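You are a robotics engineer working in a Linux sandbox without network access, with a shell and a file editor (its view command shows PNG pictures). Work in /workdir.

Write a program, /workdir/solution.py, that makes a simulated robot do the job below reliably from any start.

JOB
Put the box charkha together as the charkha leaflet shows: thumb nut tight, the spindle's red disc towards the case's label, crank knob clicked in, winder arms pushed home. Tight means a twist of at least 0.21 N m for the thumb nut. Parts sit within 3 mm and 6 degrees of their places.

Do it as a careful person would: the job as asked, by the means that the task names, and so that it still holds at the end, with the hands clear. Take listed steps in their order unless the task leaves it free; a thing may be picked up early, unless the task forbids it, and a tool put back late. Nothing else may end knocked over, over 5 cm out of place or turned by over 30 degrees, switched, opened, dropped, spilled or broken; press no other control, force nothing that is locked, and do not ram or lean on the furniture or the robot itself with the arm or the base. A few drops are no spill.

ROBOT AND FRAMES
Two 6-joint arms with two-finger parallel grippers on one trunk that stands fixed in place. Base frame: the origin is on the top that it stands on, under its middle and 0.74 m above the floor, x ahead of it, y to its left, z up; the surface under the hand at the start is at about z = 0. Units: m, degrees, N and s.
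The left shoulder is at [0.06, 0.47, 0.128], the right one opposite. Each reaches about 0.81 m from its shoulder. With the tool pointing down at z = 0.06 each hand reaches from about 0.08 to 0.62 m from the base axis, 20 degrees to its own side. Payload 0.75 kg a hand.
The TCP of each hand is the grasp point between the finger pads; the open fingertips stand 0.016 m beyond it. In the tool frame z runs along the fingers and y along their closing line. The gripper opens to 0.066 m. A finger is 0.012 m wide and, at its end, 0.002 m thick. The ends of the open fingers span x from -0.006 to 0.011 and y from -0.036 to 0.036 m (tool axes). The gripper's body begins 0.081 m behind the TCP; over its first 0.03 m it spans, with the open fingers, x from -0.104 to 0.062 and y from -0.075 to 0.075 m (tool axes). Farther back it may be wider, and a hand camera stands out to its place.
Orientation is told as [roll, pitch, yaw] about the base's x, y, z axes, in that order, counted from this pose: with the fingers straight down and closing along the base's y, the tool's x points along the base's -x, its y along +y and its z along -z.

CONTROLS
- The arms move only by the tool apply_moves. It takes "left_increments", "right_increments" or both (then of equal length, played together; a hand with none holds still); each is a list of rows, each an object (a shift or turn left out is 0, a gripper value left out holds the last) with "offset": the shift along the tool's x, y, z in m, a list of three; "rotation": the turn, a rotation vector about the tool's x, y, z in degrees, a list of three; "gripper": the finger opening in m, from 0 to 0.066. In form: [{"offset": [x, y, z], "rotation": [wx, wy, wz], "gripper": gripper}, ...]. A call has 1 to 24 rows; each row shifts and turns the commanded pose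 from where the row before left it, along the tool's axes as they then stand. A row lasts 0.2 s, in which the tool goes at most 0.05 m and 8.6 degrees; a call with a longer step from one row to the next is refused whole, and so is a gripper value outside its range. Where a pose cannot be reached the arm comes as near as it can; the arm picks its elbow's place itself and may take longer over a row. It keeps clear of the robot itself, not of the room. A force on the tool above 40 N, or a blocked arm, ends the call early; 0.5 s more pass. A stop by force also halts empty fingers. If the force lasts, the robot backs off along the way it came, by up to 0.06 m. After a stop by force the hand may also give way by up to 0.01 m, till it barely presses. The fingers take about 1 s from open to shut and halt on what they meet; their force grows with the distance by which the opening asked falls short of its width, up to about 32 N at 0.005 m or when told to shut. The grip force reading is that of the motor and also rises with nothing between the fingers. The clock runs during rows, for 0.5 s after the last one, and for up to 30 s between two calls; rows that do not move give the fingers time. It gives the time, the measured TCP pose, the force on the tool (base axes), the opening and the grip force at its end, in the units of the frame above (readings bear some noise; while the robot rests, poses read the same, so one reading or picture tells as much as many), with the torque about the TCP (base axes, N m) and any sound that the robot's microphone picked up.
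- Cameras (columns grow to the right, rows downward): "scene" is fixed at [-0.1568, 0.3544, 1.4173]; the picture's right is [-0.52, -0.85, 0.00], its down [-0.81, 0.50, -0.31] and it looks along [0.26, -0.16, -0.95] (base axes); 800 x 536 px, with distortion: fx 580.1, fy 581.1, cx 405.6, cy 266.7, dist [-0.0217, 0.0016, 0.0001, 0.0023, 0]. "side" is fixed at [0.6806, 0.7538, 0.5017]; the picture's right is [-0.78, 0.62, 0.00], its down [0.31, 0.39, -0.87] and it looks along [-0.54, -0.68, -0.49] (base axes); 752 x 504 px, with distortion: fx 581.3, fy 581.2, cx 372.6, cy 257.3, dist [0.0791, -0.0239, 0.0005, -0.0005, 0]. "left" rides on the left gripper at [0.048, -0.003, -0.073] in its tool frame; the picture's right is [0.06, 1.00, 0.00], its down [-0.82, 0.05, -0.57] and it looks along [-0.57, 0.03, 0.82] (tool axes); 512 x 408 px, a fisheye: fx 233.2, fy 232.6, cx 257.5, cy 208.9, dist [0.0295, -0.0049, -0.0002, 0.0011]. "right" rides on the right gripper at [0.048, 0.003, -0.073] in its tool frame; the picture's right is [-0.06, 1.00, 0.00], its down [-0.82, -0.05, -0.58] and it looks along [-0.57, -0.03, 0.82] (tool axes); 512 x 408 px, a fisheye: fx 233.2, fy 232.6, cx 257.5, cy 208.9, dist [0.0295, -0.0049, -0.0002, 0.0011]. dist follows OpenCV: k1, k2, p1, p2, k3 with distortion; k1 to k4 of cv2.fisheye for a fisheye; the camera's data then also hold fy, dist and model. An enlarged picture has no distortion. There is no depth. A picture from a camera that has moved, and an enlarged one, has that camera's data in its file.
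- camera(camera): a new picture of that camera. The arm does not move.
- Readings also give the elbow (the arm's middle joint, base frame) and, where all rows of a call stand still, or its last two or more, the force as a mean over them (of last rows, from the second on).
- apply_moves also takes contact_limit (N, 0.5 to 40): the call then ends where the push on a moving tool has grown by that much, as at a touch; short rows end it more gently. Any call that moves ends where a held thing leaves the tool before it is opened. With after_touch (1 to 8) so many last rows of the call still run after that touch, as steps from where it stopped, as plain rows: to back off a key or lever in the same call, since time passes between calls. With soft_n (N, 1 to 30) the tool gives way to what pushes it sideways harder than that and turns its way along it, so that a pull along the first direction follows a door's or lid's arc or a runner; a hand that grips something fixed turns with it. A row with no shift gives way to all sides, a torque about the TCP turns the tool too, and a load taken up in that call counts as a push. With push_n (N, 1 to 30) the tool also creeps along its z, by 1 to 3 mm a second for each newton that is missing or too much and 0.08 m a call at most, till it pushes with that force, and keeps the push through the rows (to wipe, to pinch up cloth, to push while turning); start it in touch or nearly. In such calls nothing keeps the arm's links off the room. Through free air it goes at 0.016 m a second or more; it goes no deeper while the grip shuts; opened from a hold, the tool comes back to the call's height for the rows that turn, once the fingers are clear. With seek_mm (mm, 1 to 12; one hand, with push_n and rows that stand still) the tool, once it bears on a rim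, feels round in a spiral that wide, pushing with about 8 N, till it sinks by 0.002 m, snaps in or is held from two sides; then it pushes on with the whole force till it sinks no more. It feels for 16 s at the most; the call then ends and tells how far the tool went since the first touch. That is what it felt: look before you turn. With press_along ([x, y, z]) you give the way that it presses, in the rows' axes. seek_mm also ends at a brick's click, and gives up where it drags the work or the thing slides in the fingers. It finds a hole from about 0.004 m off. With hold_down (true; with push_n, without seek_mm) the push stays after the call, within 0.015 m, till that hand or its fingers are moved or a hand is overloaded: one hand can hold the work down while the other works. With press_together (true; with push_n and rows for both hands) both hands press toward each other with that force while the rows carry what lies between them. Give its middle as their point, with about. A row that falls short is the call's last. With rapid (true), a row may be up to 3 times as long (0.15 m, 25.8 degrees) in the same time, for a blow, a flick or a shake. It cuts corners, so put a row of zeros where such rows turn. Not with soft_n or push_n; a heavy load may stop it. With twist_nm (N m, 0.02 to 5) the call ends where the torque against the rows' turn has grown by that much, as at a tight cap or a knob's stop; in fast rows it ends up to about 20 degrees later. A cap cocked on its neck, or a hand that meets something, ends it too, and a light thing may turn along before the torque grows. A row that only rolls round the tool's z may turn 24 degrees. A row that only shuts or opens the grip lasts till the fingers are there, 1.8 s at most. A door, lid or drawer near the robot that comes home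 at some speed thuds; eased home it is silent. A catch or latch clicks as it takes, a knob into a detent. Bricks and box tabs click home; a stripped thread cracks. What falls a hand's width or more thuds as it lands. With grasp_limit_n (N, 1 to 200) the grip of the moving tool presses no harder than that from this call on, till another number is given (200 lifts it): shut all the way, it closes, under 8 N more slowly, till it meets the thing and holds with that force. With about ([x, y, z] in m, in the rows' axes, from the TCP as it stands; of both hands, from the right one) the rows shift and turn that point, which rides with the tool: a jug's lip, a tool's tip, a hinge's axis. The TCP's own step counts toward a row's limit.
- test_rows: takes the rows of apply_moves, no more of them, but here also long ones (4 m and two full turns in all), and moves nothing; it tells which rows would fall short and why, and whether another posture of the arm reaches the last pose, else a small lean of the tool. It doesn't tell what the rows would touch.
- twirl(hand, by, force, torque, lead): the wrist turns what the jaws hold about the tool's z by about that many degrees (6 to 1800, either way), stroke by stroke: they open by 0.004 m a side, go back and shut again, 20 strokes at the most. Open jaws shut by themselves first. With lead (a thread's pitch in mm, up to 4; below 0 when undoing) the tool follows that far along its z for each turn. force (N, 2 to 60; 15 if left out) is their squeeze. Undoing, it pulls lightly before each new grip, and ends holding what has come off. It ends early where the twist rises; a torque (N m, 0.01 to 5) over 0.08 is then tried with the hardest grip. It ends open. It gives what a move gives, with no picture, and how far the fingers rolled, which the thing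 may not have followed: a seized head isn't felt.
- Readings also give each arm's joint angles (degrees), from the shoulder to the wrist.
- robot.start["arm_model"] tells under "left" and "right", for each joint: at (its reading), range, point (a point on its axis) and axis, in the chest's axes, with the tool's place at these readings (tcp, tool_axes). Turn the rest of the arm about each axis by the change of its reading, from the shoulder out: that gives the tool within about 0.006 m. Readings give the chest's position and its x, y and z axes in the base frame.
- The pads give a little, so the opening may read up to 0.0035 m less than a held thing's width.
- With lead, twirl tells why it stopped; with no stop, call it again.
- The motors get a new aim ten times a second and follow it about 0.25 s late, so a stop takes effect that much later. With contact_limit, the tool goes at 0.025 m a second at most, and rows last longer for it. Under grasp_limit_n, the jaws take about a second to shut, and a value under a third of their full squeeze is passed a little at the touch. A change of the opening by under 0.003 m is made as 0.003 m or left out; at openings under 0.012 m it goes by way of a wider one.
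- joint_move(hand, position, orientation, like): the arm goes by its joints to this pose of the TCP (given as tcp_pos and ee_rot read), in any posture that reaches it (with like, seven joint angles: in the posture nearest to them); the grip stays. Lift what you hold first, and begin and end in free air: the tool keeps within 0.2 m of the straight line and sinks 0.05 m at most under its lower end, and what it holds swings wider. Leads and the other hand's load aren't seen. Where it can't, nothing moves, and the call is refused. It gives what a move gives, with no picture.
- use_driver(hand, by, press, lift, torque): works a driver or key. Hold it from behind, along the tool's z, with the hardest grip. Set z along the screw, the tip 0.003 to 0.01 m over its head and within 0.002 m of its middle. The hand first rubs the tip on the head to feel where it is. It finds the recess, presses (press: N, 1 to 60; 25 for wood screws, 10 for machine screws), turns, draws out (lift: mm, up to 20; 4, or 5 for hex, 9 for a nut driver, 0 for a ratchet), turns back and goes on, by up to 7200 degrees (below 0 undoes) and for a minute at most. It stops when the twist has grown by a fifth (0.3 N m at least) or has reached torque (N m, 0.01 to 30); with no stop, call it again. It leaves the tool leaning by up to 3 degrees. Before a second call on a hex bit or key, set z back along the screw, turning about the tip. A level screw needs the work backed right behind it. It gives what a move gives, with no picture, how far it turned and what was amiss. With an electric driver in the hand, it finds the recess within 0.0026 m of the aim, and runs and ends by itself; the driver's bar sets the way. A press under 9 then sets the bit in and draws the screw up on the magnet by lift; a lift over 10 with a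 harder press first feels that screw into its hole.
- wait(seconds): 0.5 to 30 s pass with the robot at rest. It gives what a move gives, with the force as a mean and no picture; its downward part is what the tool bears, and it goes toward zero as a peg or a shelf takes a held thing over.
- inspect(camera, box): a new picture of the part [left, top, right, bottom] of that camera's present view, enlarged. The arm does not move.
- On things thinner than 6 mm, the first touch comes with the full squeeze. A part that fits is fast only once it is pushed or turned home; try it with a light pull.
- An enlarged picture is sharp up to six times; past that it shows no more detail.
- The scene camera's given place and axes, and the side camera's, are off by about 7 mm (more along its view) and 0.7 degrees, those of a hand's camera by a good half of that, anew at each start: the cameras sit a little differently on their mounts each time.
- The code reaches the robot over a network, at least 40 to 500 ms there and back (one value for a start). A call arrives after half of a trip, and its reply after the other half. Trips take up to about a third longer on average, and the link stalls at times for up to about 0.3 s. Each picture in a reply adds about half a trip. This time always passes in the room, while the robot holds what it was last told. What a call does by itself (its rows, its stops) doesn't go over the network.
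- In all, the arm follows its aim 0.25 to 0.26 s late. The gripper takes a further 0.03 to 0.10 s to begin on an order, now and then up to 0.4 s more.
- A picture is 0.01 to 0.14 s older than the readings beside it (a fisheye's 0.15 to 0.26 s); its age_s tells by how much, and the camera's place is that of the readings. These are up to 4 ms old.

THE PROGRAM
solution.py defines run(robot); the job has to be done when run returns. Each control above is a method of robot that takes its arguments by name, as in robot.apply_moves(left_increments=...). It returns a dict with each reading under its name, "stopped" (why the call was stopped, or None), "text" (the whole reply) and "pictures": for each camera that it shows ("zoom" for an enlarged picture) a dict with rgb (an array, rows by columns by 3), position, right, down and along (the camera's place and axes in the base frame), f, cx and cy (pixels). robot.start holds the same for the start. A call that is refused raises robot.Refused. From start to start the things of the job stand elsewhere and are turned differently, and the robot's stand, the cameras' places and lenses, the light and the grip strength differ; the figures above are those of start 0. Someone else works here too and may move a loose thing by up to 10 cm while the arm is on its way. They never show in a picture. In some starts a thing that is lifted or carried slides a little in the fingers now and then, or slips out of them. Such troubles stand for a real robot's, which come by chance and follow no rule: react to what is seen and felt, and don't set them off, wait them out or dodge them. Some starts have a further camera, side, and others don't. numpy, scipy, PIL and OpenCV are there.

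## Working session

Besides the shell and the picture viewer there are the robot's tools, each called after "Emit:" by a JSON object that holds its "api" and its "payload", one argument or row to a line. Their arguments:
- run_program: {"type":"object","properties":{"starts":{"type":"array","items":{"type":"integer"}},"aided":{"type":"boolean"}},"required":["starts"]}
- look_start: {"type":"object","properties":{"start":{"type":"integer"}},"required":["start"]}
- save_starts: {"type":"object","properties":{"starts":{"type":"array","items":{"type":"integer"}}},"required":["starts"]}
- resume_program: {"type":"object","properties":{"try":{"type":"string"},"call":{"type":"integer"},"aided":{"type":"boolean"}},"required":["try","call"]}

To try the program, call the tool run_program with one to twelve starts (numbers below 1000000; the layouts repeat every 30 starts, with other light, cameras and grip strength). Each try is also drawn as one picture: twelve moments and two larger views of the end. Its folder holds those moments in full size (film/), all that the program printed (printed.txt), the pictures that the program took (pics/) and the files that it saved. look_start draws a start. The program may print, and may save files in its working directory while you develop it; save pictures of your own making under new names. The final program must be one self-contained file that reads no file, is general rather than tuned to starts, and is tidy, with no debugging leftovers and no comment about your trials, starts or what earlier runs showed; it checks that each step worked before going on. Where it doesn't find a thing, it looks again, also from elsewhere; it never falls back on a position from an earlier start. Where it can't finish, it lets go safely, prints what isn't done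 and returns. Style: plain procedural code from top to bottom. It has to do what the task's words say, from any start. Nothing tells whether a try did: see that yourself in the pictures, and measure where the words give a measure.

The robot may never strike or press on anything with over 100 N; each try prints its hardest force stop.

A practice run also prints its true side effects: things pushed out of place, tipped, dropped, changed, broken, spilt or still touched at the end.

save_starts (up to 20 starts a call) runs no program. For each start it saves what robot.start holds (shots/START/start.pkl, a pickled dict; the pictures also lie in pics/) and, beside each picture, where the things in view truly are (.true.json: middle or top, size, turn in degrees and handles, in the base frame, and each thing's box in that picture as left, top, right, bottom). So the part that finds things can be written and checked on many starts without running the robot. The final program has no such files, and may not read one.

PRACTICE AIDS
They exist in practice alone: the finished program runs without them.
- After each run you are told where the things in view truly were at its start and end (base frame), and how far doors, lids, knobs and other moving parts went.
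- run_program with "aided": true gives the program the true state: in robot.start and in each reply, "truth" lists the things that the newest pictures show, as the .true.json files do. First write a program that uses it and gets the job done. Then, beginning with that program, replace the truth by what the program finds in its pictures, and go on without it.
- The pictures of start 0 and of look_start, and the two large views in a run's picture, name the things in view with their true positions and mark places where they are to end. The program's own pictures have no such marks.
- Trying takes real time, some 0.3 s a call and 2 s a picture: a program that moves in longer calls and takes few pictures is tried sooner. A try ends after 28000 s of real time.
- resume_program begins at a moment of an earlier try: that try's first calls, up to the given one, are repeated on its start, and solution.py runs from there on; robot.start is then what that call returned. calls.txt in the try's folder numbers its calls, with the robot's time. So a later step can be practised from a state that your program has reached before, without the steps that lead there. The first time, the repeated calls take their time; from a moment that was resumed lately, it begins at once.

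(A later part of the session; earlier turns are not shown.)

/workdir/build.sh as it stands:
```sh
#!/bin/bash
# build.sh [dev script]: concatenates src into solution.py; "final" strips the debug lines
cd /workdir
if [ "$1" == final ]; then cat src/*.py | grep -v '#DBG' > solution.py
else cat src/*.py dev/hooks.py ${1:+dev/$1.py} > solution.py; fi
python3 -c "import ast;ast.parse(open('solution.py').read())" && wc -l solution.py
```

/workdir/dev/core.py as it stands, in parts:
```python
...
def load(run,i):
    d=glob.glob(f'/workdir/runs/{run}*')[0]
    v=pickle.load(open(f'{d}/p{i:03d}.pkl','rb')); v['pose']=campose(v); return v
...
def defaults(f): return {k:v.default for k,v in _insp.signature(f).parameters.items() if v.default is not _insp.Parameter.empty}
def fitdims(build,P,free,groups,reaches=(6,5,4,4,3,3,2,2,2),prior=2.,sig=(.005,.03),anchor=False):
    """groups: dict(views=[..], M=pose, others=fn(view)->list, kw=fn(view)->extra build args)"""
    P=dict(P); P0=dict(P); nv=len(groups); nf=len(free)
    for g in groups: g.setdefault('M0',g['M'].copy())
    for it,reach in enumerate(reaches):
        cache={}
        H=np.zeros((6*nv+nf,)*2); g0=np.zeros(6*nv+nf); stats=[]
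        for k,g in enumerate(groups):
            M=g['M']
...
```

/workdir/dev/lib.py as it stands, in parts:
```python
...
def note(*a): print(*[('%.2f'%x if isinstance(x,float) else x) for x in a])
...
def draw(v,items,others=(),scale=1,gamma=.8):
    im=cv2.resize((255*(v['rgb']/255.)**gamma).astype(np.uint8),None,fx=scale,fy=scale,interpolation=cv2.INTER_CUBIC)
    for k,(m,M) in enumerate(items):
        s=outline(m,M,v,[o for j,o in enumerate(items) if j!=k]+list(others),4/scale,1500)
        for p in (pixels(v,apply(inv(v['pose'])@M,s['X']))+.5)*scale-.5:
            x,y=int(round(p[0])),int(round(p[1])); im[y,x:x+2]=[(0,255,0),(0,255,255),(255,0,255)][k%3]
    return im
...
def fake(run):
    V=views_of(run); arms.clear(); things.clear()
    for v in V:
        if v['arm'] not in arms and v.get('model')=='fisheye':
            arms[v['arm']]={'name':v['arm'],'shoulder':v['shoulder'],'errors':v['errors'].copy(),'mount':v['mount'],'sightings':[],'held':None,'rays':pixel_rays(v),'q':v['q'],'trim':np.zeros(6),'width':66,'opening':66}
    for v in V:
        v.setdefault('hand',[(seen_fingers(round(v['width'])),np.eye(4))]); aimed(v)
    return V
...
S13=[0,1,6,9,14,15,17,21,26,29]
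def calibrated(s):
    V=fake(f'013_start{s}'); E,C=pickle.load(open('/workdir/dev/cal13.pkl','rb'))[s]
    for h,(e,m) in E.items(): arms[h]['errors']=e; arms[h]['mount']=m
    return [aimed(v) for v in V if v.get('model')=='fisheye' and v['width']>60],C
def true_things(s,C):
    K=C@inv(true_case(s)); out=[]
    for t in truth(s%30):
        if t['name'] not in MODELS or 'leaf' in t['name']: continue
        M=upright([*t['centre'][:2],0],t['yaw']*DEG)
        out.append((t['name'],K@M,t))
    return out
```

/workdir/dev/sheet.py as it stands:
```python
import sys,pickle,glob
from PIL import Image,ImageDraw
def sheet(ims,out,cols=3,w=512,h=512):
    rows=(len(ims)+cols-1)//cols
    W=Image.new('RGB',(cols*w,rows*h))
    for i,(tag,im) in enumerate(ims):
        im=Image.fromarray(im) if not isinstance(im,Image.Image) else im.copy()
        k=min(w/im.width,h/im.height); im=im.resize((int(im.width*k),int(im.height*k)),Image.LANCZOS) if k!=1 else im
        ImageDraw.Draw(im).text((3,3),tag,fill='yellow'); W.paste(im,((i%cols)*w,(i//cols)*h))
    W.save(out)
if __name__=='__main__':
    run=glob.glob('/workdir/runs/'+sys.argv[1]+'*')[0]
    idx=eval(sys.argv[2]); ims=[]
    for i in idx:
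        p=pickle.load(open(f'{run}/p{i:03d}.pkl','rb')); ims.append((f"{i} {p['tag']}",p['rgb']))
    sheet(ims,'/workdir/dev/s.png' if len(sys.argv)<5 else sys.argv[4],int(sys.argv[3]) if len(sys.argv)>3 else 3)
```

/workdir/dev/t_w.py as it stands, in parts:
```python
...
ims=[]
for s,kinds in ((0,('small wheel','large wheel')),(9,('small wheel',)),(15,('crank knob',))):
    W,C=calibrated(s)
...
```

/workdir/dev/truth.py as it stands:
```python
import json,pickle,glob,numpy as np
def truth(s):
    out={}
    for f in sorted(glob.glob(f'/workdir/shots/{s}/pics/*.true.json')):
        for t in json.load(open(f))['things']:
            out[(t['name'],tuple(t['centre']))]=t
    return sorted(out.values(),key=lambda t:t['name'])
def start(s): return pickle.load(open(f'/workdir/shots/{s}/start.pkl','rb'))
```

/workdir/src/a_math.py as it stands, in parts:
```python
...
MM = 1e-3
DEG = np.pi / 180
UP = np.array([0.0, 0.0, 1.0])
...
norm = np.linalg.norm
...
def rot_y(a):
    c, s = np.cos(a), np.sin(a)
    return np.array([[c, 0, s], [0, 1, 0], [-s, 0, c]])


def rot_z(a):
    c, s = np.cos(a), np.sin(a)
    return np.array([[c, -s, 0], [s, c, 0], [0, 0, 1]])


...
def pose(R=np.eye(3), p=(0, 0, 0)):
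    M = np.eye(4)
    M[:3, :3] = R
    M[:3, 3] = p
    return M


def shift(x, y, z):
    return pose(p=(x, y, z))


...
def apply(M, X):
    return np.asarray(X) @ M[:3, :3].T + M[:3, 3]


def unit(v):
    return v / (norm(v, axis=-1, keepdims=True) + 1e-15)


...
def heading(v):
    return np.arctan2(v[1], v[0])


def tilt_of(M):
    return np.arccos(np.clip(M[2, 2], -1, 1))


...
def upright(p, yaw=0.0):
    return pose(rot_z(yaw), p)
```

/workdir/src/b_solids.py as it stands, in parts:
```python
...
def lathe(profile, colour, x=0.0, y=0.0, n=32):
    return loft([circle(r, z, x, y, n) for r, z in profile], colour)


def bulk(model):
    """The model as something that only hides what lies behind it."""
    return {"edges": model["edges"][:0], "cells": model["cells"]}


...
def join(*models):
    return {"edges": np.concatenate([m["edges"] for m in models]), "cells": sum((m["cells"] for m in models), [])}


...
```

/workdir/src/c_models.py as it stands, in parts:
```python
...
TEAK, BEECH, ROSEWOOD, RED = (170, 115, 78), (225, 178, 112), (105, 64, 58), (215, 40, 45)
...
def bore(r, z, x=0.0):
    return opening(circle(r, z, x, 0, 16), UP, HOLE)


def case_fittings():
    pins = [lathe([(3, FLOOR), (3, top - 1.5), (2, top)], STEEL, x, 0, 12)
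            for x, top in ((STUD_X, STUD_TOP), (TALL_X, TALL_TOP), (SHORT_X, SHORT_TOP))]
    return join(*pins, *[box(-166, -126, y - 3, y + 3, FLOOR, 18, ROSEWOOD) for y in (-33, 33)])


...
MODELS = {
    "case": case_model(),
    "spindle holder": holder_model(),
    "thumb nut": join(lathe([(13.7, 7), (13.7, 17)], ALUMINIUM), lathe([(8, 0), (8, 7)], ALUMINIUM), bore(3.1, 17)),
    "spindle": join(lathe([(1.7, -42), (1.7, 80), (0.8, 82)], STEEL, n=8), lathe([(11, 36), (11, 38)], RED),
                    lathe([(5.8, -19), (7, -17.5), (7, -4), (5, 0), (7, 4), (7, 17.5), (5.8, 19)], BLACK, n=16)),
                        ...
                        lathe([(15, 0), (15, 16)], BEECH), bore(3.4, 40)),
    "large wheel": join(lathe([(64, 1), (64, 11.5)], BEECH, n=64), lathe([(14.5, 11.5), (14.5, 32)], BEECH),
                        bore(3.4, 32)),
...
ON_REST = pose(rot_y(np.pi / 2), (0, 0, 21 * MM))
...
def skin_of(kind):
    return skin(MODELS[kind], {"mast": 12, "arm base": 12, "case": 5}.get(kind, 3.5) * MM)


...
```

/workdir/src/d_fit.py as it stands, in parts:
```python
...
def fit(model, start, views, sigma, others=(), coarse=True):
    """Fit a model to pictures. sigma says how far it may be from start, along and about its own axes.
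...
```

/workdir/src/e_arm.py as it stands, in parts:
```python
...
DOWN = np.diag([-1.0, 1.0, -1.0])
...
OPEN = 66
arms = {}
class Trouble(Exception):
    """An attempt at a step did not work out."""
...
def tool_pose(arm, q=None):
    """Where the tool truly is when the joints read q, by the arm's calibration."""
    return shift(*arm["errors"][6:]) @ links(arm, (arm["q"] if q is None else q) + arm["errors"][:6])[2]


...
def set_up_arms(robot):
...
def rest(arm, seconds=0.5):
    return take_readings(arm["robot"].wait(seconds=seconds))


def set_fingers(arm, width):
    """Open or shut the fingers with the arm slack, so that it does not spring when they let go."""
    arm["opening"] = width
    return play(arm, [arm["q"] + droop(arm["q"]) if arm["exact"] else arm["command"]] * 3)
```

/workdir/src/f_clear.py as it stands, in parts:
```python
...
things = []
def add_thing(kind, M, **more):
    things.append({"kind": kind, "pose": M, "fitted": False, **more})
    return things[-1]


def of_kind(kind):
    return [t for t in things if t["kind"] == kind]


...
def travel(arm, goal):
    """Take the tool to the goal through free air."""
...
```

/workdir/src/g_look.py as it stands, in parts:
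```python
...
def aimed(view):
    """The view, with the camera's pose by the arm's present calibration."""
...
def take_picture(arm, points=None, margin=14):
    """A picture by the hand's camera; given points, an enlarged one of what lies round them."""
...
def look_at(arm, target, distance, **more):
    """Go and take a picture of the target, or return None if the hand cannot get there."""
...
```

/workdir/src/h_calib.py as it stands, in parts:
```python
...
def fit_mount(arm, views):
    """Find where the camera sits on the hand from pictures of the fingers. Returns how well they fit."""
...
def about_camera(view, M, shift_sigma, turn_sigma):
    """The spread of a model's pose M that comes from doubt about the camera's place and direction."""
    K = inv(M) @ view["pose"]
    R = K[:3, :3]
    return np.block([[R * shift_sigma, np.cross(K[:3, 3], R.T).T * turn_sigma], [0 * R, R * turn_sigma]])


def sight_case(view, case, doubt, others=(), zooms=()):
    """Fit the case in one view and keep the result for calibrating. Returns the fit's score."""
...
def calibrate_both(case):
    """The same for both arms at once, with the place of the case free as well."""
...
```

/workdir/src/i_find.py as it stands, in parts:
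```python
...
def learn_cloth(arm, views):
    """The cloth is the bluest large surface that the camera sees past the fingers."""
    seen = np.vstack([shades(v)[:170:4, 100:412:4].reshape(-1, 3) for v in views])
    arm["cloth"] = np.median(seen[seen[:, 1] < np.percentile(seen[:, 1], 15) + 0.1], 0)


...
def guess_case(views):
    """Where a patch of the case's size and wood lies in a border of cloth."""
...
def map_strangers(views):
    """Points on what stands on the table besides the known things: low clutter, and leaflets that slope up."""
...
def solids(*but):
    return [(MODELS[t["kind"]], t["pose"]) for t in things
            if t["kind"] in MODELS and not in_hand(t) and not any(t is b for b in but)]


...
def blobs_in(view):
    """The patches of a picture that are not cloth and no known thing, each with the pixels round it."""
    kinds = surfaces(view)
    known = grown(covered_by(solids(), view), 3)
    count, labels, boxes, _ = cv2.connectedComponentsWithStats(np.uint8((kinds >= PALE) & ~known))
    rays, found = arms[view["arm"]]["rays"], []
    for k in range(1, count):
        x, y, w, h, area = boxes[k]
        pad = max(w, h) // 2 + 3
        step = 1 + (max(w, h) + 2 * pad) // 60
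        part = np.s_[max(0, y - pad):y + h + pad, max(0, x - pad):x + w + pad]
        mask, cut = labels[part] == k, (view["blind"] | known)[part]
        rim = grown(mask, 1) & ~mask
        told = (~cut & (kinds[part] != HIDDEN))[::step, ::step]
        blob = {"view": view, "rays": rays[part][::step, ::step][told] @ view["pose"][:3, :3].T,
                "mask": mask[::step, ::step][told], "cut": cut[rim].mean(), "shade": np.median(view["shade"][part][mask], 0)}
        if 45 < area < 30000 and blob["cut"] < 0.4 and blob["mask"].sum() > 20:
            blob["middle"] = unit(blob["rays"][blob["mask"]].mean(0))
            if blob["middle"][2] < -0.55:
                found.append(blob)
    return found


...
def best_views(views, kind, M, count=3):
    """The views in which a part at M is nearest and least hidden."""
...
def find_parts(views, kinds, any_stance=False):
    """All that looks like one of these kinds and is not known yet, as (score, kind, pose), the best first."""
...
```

View /workdir/dev/s.png

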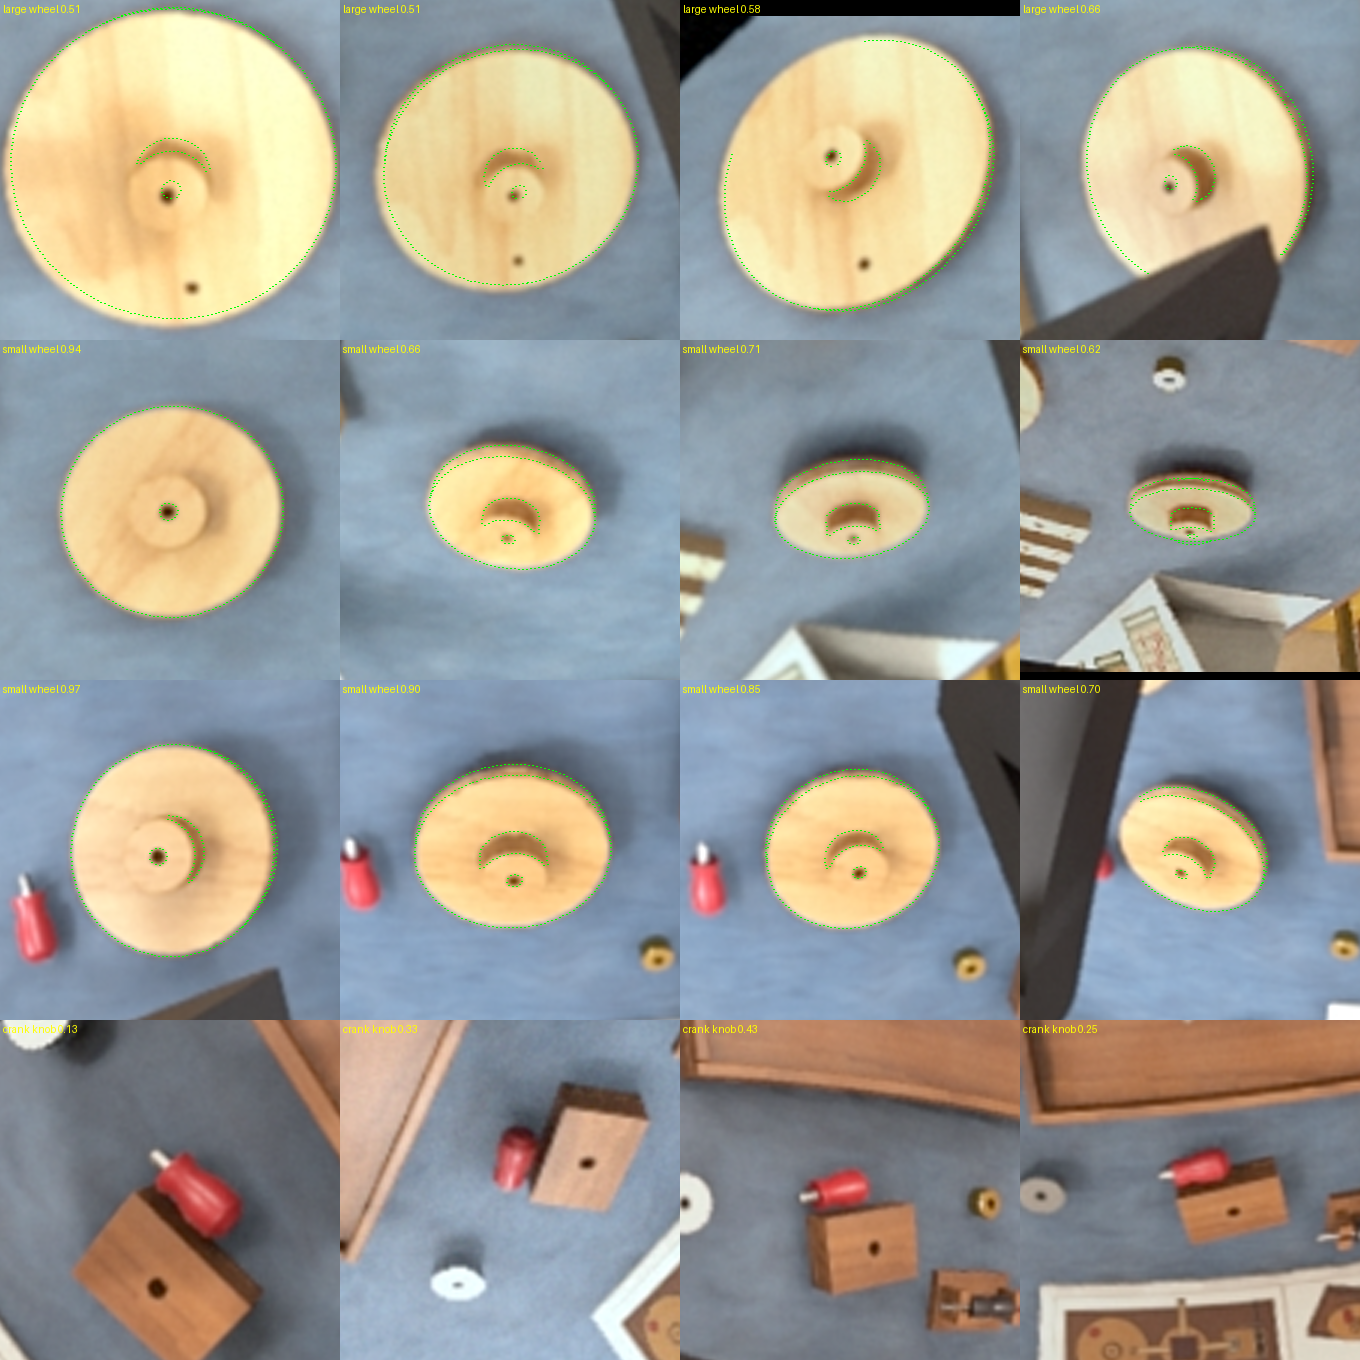

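```bash
cd /workdir/dev; cat > t_w2.py <<'E'
from lib import *
import re
src=open('core.py').read(); exec(src[src.index('def fitdims'):src.index('def pnp')])
for t in truth(0): print(t['name'],t['size'],t.get('foot_top_z'),end='; ')
print()
G=[]
def lw(r,z0,z1,rb,cx): return join(lathe([(r, z0), (r, z1)], BEECH, n=64), lathe([(rb, z1), (rb, 32)], BEECH),bore(3.4, 32),bore(3,z1,cx))
P=dict(r=65.5,z0=2,z1=12,rb=15,cx=46)
for s in S13:
    W,C=calibrated(s)
    for h in arms: learn_cloth(arms[h],[v for v in W if v['arm']==h])
    for k,M,t in true_things(s,C):
        if k=='large wheel':
            for v in best_views(W,k,M,7):
                Q,sc,_=fit(lw(**P),M,[v],[.003,.003,.002,.005,.005,.02]); G.append(dict(views=[v],M=Q,M0=M))
for sg in (.002,.001):
  P=fitdims(lw,P,list(P),G,reaches=(3,3,2,2,2),sig=(sg,.01),anchor=True)
E
python3 t_w2.py
```

```text
brass bush [0.018, 0.018, 0.012] [0.0, 0.012]; brass bush [0.018, 0.018, 0.012] [0.0, 0.012]; charkha case [0.38, 0.16, 0.086] [0.0, 0.086]; crank knob [0.018, 0.018, 0.041] [-0.003, 0.02]; knob block [0.06, 0.04, 0.02] [0.0, 0.02]; large wheel [0.128, 0.128, 0.032] [0.0, 0.032]; small wheel [0.088, 0.088, 0.04] [0.0, 0.04]; spindle [0.022, 0.124, 0.022] [0.008, 0.035]; spindle holder [0.076, 0.058, 0.046] [0.0, 0.046]; spindle rest [0.064, 0.036, 0.025] [0.0, 0.025]; thumb nut [0.028, 0.028, 0.017] [0.0, 0.017]; winder arm [0.088, 0.012, 0.039] [0.0, 0.039]; winder arm [0.088, 0.012, 0.039] [0.0, 0.039]; winder arm [0.088, 0.012, 0.039] [0.0, 0.039]; winder arm [0.088, 0.012, 0.039] [0.0, 0.039]; winder hub [0.05, 0.05, 0.042] [0.0, 0.042]; 
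r=66.84(0.10) z0=0.53(0.44) z1=9.33(0.40) rb=15.58(0.20) cx=47.04(0.37)
inliers [0.82 0.85 0.93 0.97]
r=67.18(0.07) z0=-0.97(0.34) z1=7.64(0.29) rb=15.84(0.19) cx=47.50(0.35)
inliers [0.81 0.84 0.91 0.96]
```

```bash
cd /workdir/dev; cat > t_w3.py <<'E'
from lib import *
import collections
src=open('core.py').read(); exec(src[src.index('def fitdims'):src.index('def pnp')])
def scaled(m,a,b,z):
    S=np.array([1+a/100,1+a/100,1+b/100]); E=m['edges'].copy(); E[:,:2]=E[:,:2]*S+(0,0,z*MM)
    cells=[]
    for c in m['cells']:
        n=c['planes'][:,:3]/S; cells.append(dict(c,planes=np.c_[n,c['planes'][:,3]+n[:,2]*z*MM],radius=c['radius']*1.1))
    return dict(edges=E,cells=cells)
G=collections.defaultdict(list)
for s in S13:
    W,C=calibrated(s)
    for h in arms: learn_cloth(arms[h],[v for v in W if v['arm']==h])
    for k,M,t in true_things(s,C)+[('case',C,0)]:
        if k in('crank knob','spindle','spindle rest'): continue
        for v in best_views(W,k,M,6 if 'arm' not in k else 2):
            Q,sc,_=fit(MODELS[k] if k!='large wheel' else scaled(MODELS[k],3.5,0,0),M,[v],[.003,.003,.001,.002,.002,.02]); G[k].append(dict(views=[v],M=Q,M0=M))
for k,g in G.items():
    print(k,end=' ')
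    fitdims(lambda a,b,z: scaled(MODELS[k],a,b,z),dict(a=3.5*(k=='large wheel'),b=0,z=0),['a','b','z'],g,reaches=(3,2,2,2),sig=(.001,.005),anchor=True,prior=8)
E
python3 t_w3.py
```

```text
brass bush a=3.25(0.46) b=-19.86(2.32) z=-2.69(0.31)
inliers [0.27 0.53 0.85 0.96]
knob block a=1.43(0.20) b=-11.76(1.03) z=-1.76(0.31)
inliers [0.77 0.89 0.97 1.  ]
large wheel a=4.86(0.11) b=-7.82(1.64) z=-2.99(0.36)
inliers [0.83 0.86 0.95 1.  ]
small wheel a=2.51(0.11) b=3.00(1.56) z=-5.74(0.44)
inliers [0.71 0.8  0.9  0.98]
spindle holder a=1.85(0.14) b=-4.07(0.59) z=-2.79(0.27)
inliers [0.57 0.7  0.8  0.87]
thumb nut a=3.11(0.41) b=-1.69(3.37) z=-4.17(0.62)
inliers [0.58 0.65 0.83 1.  ]
winder arm a=1.80(0.21) b=0.77(0.92) z=-4.17(0.33)
inliers [0.48 0.58 0.69 0.88]
winder hub a=-0.86(0.17) b=-3.93(0.70) z=-3.15(0.33)
inliers [0.63 0.82 0.91 0.97]
case a=0.26(0.10) b=-3.44(0.43) z=0.04(0.33)
inliers [0.73 0.76 0.82 0.87]
```

```bash
cd /workdir; sed -i 's/lathe(\[(64, 1), (64, 11.5)\], BEECH, n=64), lathe(\[(14.5, 11.5), (14.5, 32)\], BEECH)/lathe([(66, 1), (66, 12)], BEECH, n=64), lathe([(15, 12), (15, 32)], BEECH)/' src/c_models.py
sed -i 's/blob\["cut"\] < 0.4/blob["cut"] < 0.5/' src/i_find.py
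cat > src/j_survey.py <<'E'
# ---------------------------------------------------------------- the first look round

KIT = {"spindle holder": 1, "thumb nut": 1, "spindle": 1, "brass bush": 2, "small wheel": 1, "large wheel": 1,
       "crank knob": 1, "winder hub": 1, "winder arm": 4, "spindle rest": 1, "knob block": 1}


def the(kind):
    return of_kind(kind)[0]


def missing_kinds():
    kinds = [kind for kind, count in KIT.items() if len(of_kind(kind)) < count]
    return kinds + ["spindle on rest"] * ("spindle" in kinds and "spindle rest" in kinds)


def adopt(found, least):
    """Take the best finds for the parts of the kit that are not known yet."""
    for score, kind, M in found:
        if score > least and kind in missing_kinds():
            note("found", kind, score, M[:3, 3], tilt_of(M) / DEG)  #DBG
            if kind == "spindle on rest":
                add_thing("spindle", M @ ON_REST)
                kind = "spindle rest"
            add_thing(kind, M)


def look_at_fingers(arm):
    """Calibrate the camera's mount against whatever lies below, moving on if the fingers do not stand out."""
    for x, y in ((0.22, 0.25), (0.3, 0.15), (0.3, 0.35)):
        travel(arm, pose(DOWN, (x, y * np.sign(arm["shoulder"][1]), 0.2)))
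        views = []
        for g in (20, OPEN):
            set_fingers(arm, g)
            tips = np.array([(0, s * (g / 2 + 12), z) for s in (1, -1) for z in (-10, 16)]) * MM
            views += [take_picture(arm), take_picture(arm, apply(tool_pose(arm), tips))]
        if fit_mount(arm, views) > 0.5:
            return
    raise Trouble("the %s camera does not show the fingers clearly" % arm["name"])


def sweep(arm, spots, distance, yaws=(0,)):
    views = [look_at(arm, np.array([x, y, 0]), distance, yaws=yaws) for x, y in spots]
    return [view for view in views if view]


def calibrate(case, views, doubts):
    for doubt in doubts:
        for arm in arms.values():
            arm["sightings"] = []
        for view in views:
            sight_case(aimed(view), case, doubt)
        calibrate_both(case)
    for view in views:
        aimed(view)


def survey():
    """Look the table over with both hands: find the case, calibrate by it, then find the parts."""
    things.clear()
    add_thing("mast", np.eye(4))
    for arm in arms.values():
        add_thing("arm base", shift(*arm["shoulder"][:2], 0))
    strangers = add_thing("strangers", np.eye(4), points=map_strangers([]))
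    views, across = [], (0.04, 0.2, 0.36, 0.52)
    for arm, (out, back) in ((arms["right"], (-0.3, -0.08)), (arms["left"], (0.4, 0.16))):
        look_at_fingers(arm)
        seen = sweep(arm, [(x, out) for x in across] + [(x, back) for x in across[::-1]], 0.33)
        learn_cloth(arm, seen)
        views += seen
    M = guess_case(views)
    if M is None:
        views += sweep(arms["left"], [(x, y) for y in (0.28, 0.04) for x in (0.15, 0.35)], 0.36)
        M = guess_case(views)
    if M is None:
        raise Trouble("the case is not to be seen")
    case = add_thing("case", M)
    calibrate(case, views, (5, 1.5))
    for arm in (arms["left"], arms["right"]):
        spot = case["pose"][:2, 3] + (0, 0.07 * np.sign(arm["shoulder"][1]))
        for yaw in (-90, 90):
            views += sweep(arm, [spot], 0.25, (yaw, 0.7 * yaw))
    calibrate(case, views, (2,))
    case["pose"] = max((case["pose"], case["pose"] @ upright((0, 0, 0), np.pi)), key=lambda M: sum(
        fit(case_fittings(), M, [view], about_camera(view, M, MM, 0.2 * DEG), [(bulk(MODELS["case"]), M)])[1]
        for view in best_views(views, "case", M, 8)))
    calibrate(case, views, (0.8,))
    note("case", case["pose"][:2, 3], heading(case["pose"][:, 0]) / DEG, *[np.r_[a["errors"][:6] / DEG, a["errors"][6:] / MM] for a in arms.values()])  #DBG
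    for least in (0.6, 0.52):
        adopt(find_parts(views, missing_kinds()), least)
    strangers["points"] = map_strangers(views)
    return views


E
cat > dev/x_dims.py <<'E'
def run(robot):
    import pickle
    set_up_arms(robot)
    views=survey(); L=[]
    case=the("case"); C=case["pose"]
    for name in ("right","left"):
        arm=arms[name]; s=np.sign(arm["shoulder"][1]); done=set()
        todo=[(t,apply(t["pose"],skin_of(t["kind"]))) for t in things if t["kind"] in KIT and t["kind"] not in("knob block",) and (t["pose"][1,3]-0.0)*s>0 and t["pose"][0,3]>.17]
        for x0,x1 in (((-175,-95),(-40,0)) if s>0 else ((85,125),(-40,0))):
            todo.append((case,apply(C,np.array([(x,y,z) for x in(x0,x1) for y in(-40,40) for z in(10,70)])*MM)))
        for t,P in todo:
            if t["kind"] in done and t is not case: continue
            done.add(t["kind"])
            c=(P.max(0)+P.min(0))/2; size=norm(P.max(0)-P.min(0))
            for lean,az in ((0,0),(45,0),(45,120),(45,240),(62,heading(c-arm["shoulder"])/DEG)):
                way=rot_z(az*DEG)@rot_y(-lean*DEG)@-UP
                v=look_at(arm,c,(0.13 if lean<60 else .17)+size*.45,way=way)
                if v is None: continue
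                rest(arm); z=take_picture(arm,P)
                L.append((things.index(t) if 0 else [k for k,u in enumerate(things) if u is t][0],v["n"],z["n"]))
                note(t["kind"],lean,az,np.degrees(np.arccos(-unit(c-v["pose"][:3,3])[2])))
    pickle.dump(dict(L=L,things=things,arms={n:{k:a[k] for k in("errors","mount","cloth")} for n,a in arms.items()}),open("dims.pkl","wb"))
E
./build.sh x_dims; cd dev; cat > t_s.py <<'E'
from lib import *
for s in (15,21):
    W,C=calibrated(s)
    for h in arms: learn_cloth(arms[h],[v for v in W if v['arm']==h])
    add_thing("mast", np.eye(4)); add_thing("case",C)
    for arm in arms.values(): add_thing("arm base", shift(*arm["shoulder"][:2], 0))
    for least in (.6,.52): adopt(find_parts(W,missing_kinds()),least); print(missing_kinds())
    print([sum(fit(case_fittings(), M, [view], about_camera(view, M, MM, 0.2 * DEG), [(bulk(MODELS["case"]), M)])[1] for view in best_views(W, "case", M, 8)) for M in (C,C@upright((0,0,0),np.pi))])
print(len(map_strangers([])))
E
python3 t_s.py | grep -v "^found.* 0.[789]"
```

```text
1251 solution.py
found brass bush 0.64 [ 0.15 -0.01 -0.  ] 0.00
['crank knob']
[]
[np.float64(3.3286940497549935), np.float64(1.0043054678806886)]
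found crank knob 0.66 [ 0.42 -0.04  0.01] 86.86
['brass bush']
found brass bush 0.59 [ 0.48  0.06 -0.  ] 0.00
[]
[np.float64(4.694737834458549), np.float64(1.1888256967523931)]
26502
```

Emit:
{"api": "run_program", "payload": {
  "starts": [18,28]
}}

```text
start 18: the program ran to its end; ended at 519 s after 371 calls; force stops 0; side effects: none; picture: runs/014_start18/film.png
truly, at the start (base frame, m): brass bush middle [0.414, -0.038, 0.006], turned -102.0 degrees; brass bush middle [0.512, 0.161, 0.006], turned -168.0 degrees; large wheel middle [0.223, -0.254, 0.016], turned -20.0 degrees; small wheel middle [0.517, -0.254, 0.02], turned -121.0 degrees; spindle holder middle [0.453, 0.248, 0.023], turned 144.0 degrees; spindle middle [0.449, 0.116, 0.021], turned 166.0 degrees; winder hub middle [0.399, 0.38, 0.021], turned 133.0 degrees; winder arm middle [0.286, 0.437, 0.02], turned -65.0 degrees; winder arm middle [0.196, 0.332, 0.02], turned -100.0 degrees; winder arm middle [0.073, 0.24, 0.02], turned 119.0 degrees; winder arm middle [0.475, 0.459, 0.02], turned 149.0 degrees; crank knob middle [0.512, -0.127, 0.009], turned -57.0 degrees; thumb nut middle [0.342, -0.266, 0.009], turned -97.0 degrees; charkha case middle [0.3, 0.08, 0.043], turned -90.0 degrees; spindle rest middle [0.444, 0.097, 0.013], turned -104.0 degrees; knob block middle [0.49, -0.045, 0.01], turned -90.0 degrees
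truly, at the end (base frame, m): brass bush middle [0.414, -0.038, 0.006], turned -102.0 degrees; brass bush middle [0.512, 0.161, 0.006], turned -168.0 degrees; large wheel middle [0.223, -0.254, 0.016], turned -20.0 degrees; small wheel middle [0.517, -0.254, 0.02], turned -121.0 degrees; spindle holder middle [0.453, 0.248, 0.023], turned 144.0 degrees; spindle middle [0.449, 0.116, 0.021], turned 166.0 degrees; winder hub middle [0.399, 0.38, 0.021], turned 133.0 degrees; winder arm middle [0.286, 0.437, 0.02], turned -65.0 degrees; winder arm middle [0.196, 0.332, 0.02], turned -100.0 degrees; winder arm middle [0.073, 0.24, 0.02], turned 119.0 degrees; winder arm middle [0.475, 0.459, 0.02], turned 149.0 degrees; crank knob middle [0.512, -0.127, 0.009], turned -57.0 degrees; thumb nut middle [0.342, -0.266, 0.009], turned -97.0 degrees; charkha case middle [0.3, 0.08, 0.043], turned -90.0 degrees; spindle rest middle [0.444, 0.097, 0.013], turned -104.0 degrees; dobby lag middle [0.335, -0.428, 0.009], turned 0.0 degrees

start 28: the program ran to its end; ended at 648 s after 378 calls; force stops 0; side effects: none; picture: runs/014_start28/film.png
truly, at the start (base frame, m): brass bush middle [0.503, 0.185, 0.006], turned 113.0 degrees; brass bush middle [0.351, -0.228, 0.006], turned -39.0 degrees; large wheel middle [0.235, -0.269, 0.016], turned -67.0 degrees; small wheel middle [0.495, -0.327, 0.02], turned -177.0 degrees; spindle holder middle [0.46, 0.27, 0.023], turned -136.0 degrees; spindle middle [0.427, 0.068, 0.021], turned 173.0 degrees; winder hub middle [0.346, 0.346, 0.021], turned -98.0 degrees; winder arm middle [0.197, 0.329, 0.02], turned 77.0 degrees; winder arm middle [0.437, 0.395, 0.02], turned -17.0 degrees; winder arm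 middle [0.501, 0.099, 0.02], turned -56.0 degrees; winder arm middle [0.178, 0.187, 0.02], turned -113.0 degrees; crank knob middle [0.477, -0.141, 0.009], turned -111.0 degrees; thumb nut middle [0.453, -0.237, 0.009], turned 80.0 degrees; charkha case middle [0.3, 0.03, 0.043], turned -90.0 degrees; knob block middle [0.476, -0.097, 0.01], turned -103.0 degrees; spindle rest middle [0.425, 0.048, 0.013], turned -97.0 degrees
truly, at the end (base frame, m): brass bush middle [0.503, 0.185, 0.006], turned 113.0 degrees; brass bush middle [0.351, -0.228, 0.006], turned -39.0 degrees; large wheel middle [0.235, -0.269, 0.016], turned -67.0 degrees; small wheel middle [0.495, -0.327, 0.02], turned -177.0 degrees; spindle holder middle [0.46, 0.27, 0.023], turned -136.0 degrees; spindle middle [0.427, 0.068, 0.021], turned 173.0 degrees; winder hub middle [0.346, 0.346, 0.021], turned -98.0 degrees; winder arm middle [0.197, 0.329, 0.02], turned 77.0 degrees; winder arm middle [0.437, 0.395, 0.02], turned -17.0 degrees; winder arm middle [0.501, 0.099, 0.02], turned -56.0 degrees; winder arm middle [0.178, 0.187, 0.02], turned -113.0 degrees; crank knob middle [0.477, -0.141, 0.009], turned -111.0 degrees; thumb nut middle [0.453, -0.237, 0.009], turned 80.0 degrees; charkha case middle [0.3, 0.03, 0.043], turned -90.0 degrees; spindle rest middle [0.425, 0.048, 0.013], turned -97.0 degrees; dobby lag middle [0.335, -0.478, 0.009], turned 0.0 degrees
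```

```bash
cd /workdir; for s in 18 28; do grep -E "mount|case \[|cut|found" runs/014_start$s/log.txt | cut -c1-200; tail -1 runs/014_start$s/log.txt; done
```

```text
[4 20s cpu1 c0] mount right [-1.8  -1.22  0.01  2.28 -0.54 -1.12] [np.float64(0.9), np.float64(0.91), np.float64(0.91)]
[16 78s cpu1 c0] mount left [ 4.5  -0.66 -2.05 -2.86  0.86  7.39] [np.float64(0.88), np.float64(0.88), np.float64(0.88)]
[28 151s cpu6 c0] case [0.3  0.08] -89.90 [ 1.36 -0.05  0.22 -4.3  -0.04  1.37  0.64  1.97 -2.88] [-0.19  0.08 -0.13  0.66 -0.17 -1.41 -0.64 -1.97 -3.87]
[28 162s cpu16 c0] found knob block 1.00 [ 0.49 -0.05 -0.  ] 0.00
[28 162s cpu16 c0] found thumb nut 0.95 [ 0.34 -0.27 -0.  ] 0.00
[28 162s cpu16 c0] found small wheel 0.94 [ 0.52 -0.26  0.  ] 0.01
[28 162s cpu16 c0] found large wheel 0.94 [ 0.22 -0.26 -0.  ] 0.01
[28 162s cpu16 c0] found winder arm 0.92 [ 0.07  0.24 -0.  ] 0.00
[28 162s cpu16 c0] found winder arm 0.92 [ 0.29  0.44 -0.  ] 0.01
[28 162s cpu16 c0] found winder arm 0.90 [ 0.47  0.46 -0.  ] 0.00
[28 162s cpu16 c0] found spindle holder 0.86 [ 0.45  0.25 -0.  ] 0.00
[28 162s cpu16 c0] found winder hub 0.85 [ 0.4   0.38 -0.  ] 0.00
[28 162s cpu16 c0] found spindle on rest 0.84 [ 0.44  0.1  -0.  ] 0.00
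[28 162s cpu16 c0] found brass bush 0.77 [ 0.51  0.16 -0.  ] 0.00
[28 162s cpu16 c0] found winder arm 0.76 [ 0.19  0.33 -0.  ] 0.00
[28 162s cpu16 c0] found crank knob 0.73 [ 0.53 -0.12  0.01] 86.86
[28 163s cpu18 c0] found brass bush 0.57 [ 0.41 -0.04 -0.  ] 0.00
[176 1007s cpu30 c0] case 62 -57.08 61.72
[4 24s cpu1 c0] mount right [ 0.54 -0.32 -0.19  4.16  1.83 -2.98] [np.float64(0.74), np.float64(0.76), np.float64(0.74)]
[16 88s cpu1 c0] mount left [-1.87  3.07  3.1   4.62  0.43 -0.05] [np.float64(0.9), np.float64(0.9), np.float64(0.9)]
[28 158s cpu5 c0] case [0.3  0.03] -90.36 [-0.32  0.17  0.02  0.07 -1.86 -4.24 -0.56  0.54 -2.15] [-0.69 -0.17  0.45  1.09 -0.21 -0.78  0.56 -0.54 -3.  ]
[28 168s cpu15 c0] found thumb nut 0.98 [ 0.45 -0.24 -0.  ] 0.00
[28 168s cpu15 c0] found large wheel 0.93 [ 0.24 -0.27 -0.  ] 0.01
[28 168s cpu15 c0] found winder hub 0.91 [ 0.35  0.34 -0.  ] 0.00
[28 168s cpu15 c0] found small wheel 0.91 [ 0.49 -0.33 -0.  ] 0.00
[28 168s cpu15 c0] found brass bush 0.84 [ 0.51  0.18 -0.  ] 0.00
[28 168s cpu15 c0] found knob block 0.79 [ 0.48 -0.1  -0.  ] 0.01
[28 168s cpu15 c0] found spindle holder 0.78 [ 0.46  0.27 -0.  ] 0.01
[28 168s cpu15 c0] found winder arm 0.78 [ 0.5  0.1 -0. ] 0.00
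[28 168s cpu15 c0] found spindle on rest 0.78 [ 0.43  0.05 -0.  ] 0.00
[28 168s cpu15 c0] found winder arm 0.71 [ 0.2   0.33 -0.  ] 0.00
[28 168s cpu15 c0] found winder arm 0.68 [ 0.18  0.19 -0.  ] 0.00
[28 168s cpu15 c0] found crank knob 0.67 [ 0.46 -0.14  0.01] 86.86
[28 168s cpu15 c0] found winder arm 0.66 [ 0.44  0.39 -0.  ] 0.00
[28 168s cpu15 c0] found brass bush 0.62 [ 0.35 -0.23 -0.  ] 0.00
[178 1142s cpu29 c0] case 62 -60.01 62.16
```

```bash
cd /workdir/dev; cat > dimlib.py <<'E'
from lib import *
def loaddims(s):
    V=fake(f'014_start{s}'); D=pickle.load(open(f'/workdir/runs/014_start{s}/dims.pkl','rb'))
    for h in arms: arms[h].update(D['arms'][h])
    for v in V: aimed(v)
    things.extend(D['things']); return V,D['L']
E
cat > t_d1.py <<'E'
from dimlib import *
V,L=loaddims(18); ims=[]; n={}
for i,a,b in L:
    t=things[i]; k=t['kind']; n[k]=n.get(k,-1)+1
    if (k in('thumb nut','small wheel','large wheel','winder hub','brass bush','crank knob') and n[k]==4) or (k=='case' and n[k] in(4,14,19,11,12,13)):
        v=V[b]; M,sc,_=fit(MODELS[k],t['pose'],[v],about_camera(v,t['pose'],.002,.01),solids(t))
        ims.append((f'{k} {b} {sc:.2f}',draw(v,[(MODELS[k],M)],solids(t))))
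sheet(ims,'s.png',4,490,490)
E
python3 t_d1.py
```

```text
(no output)
```

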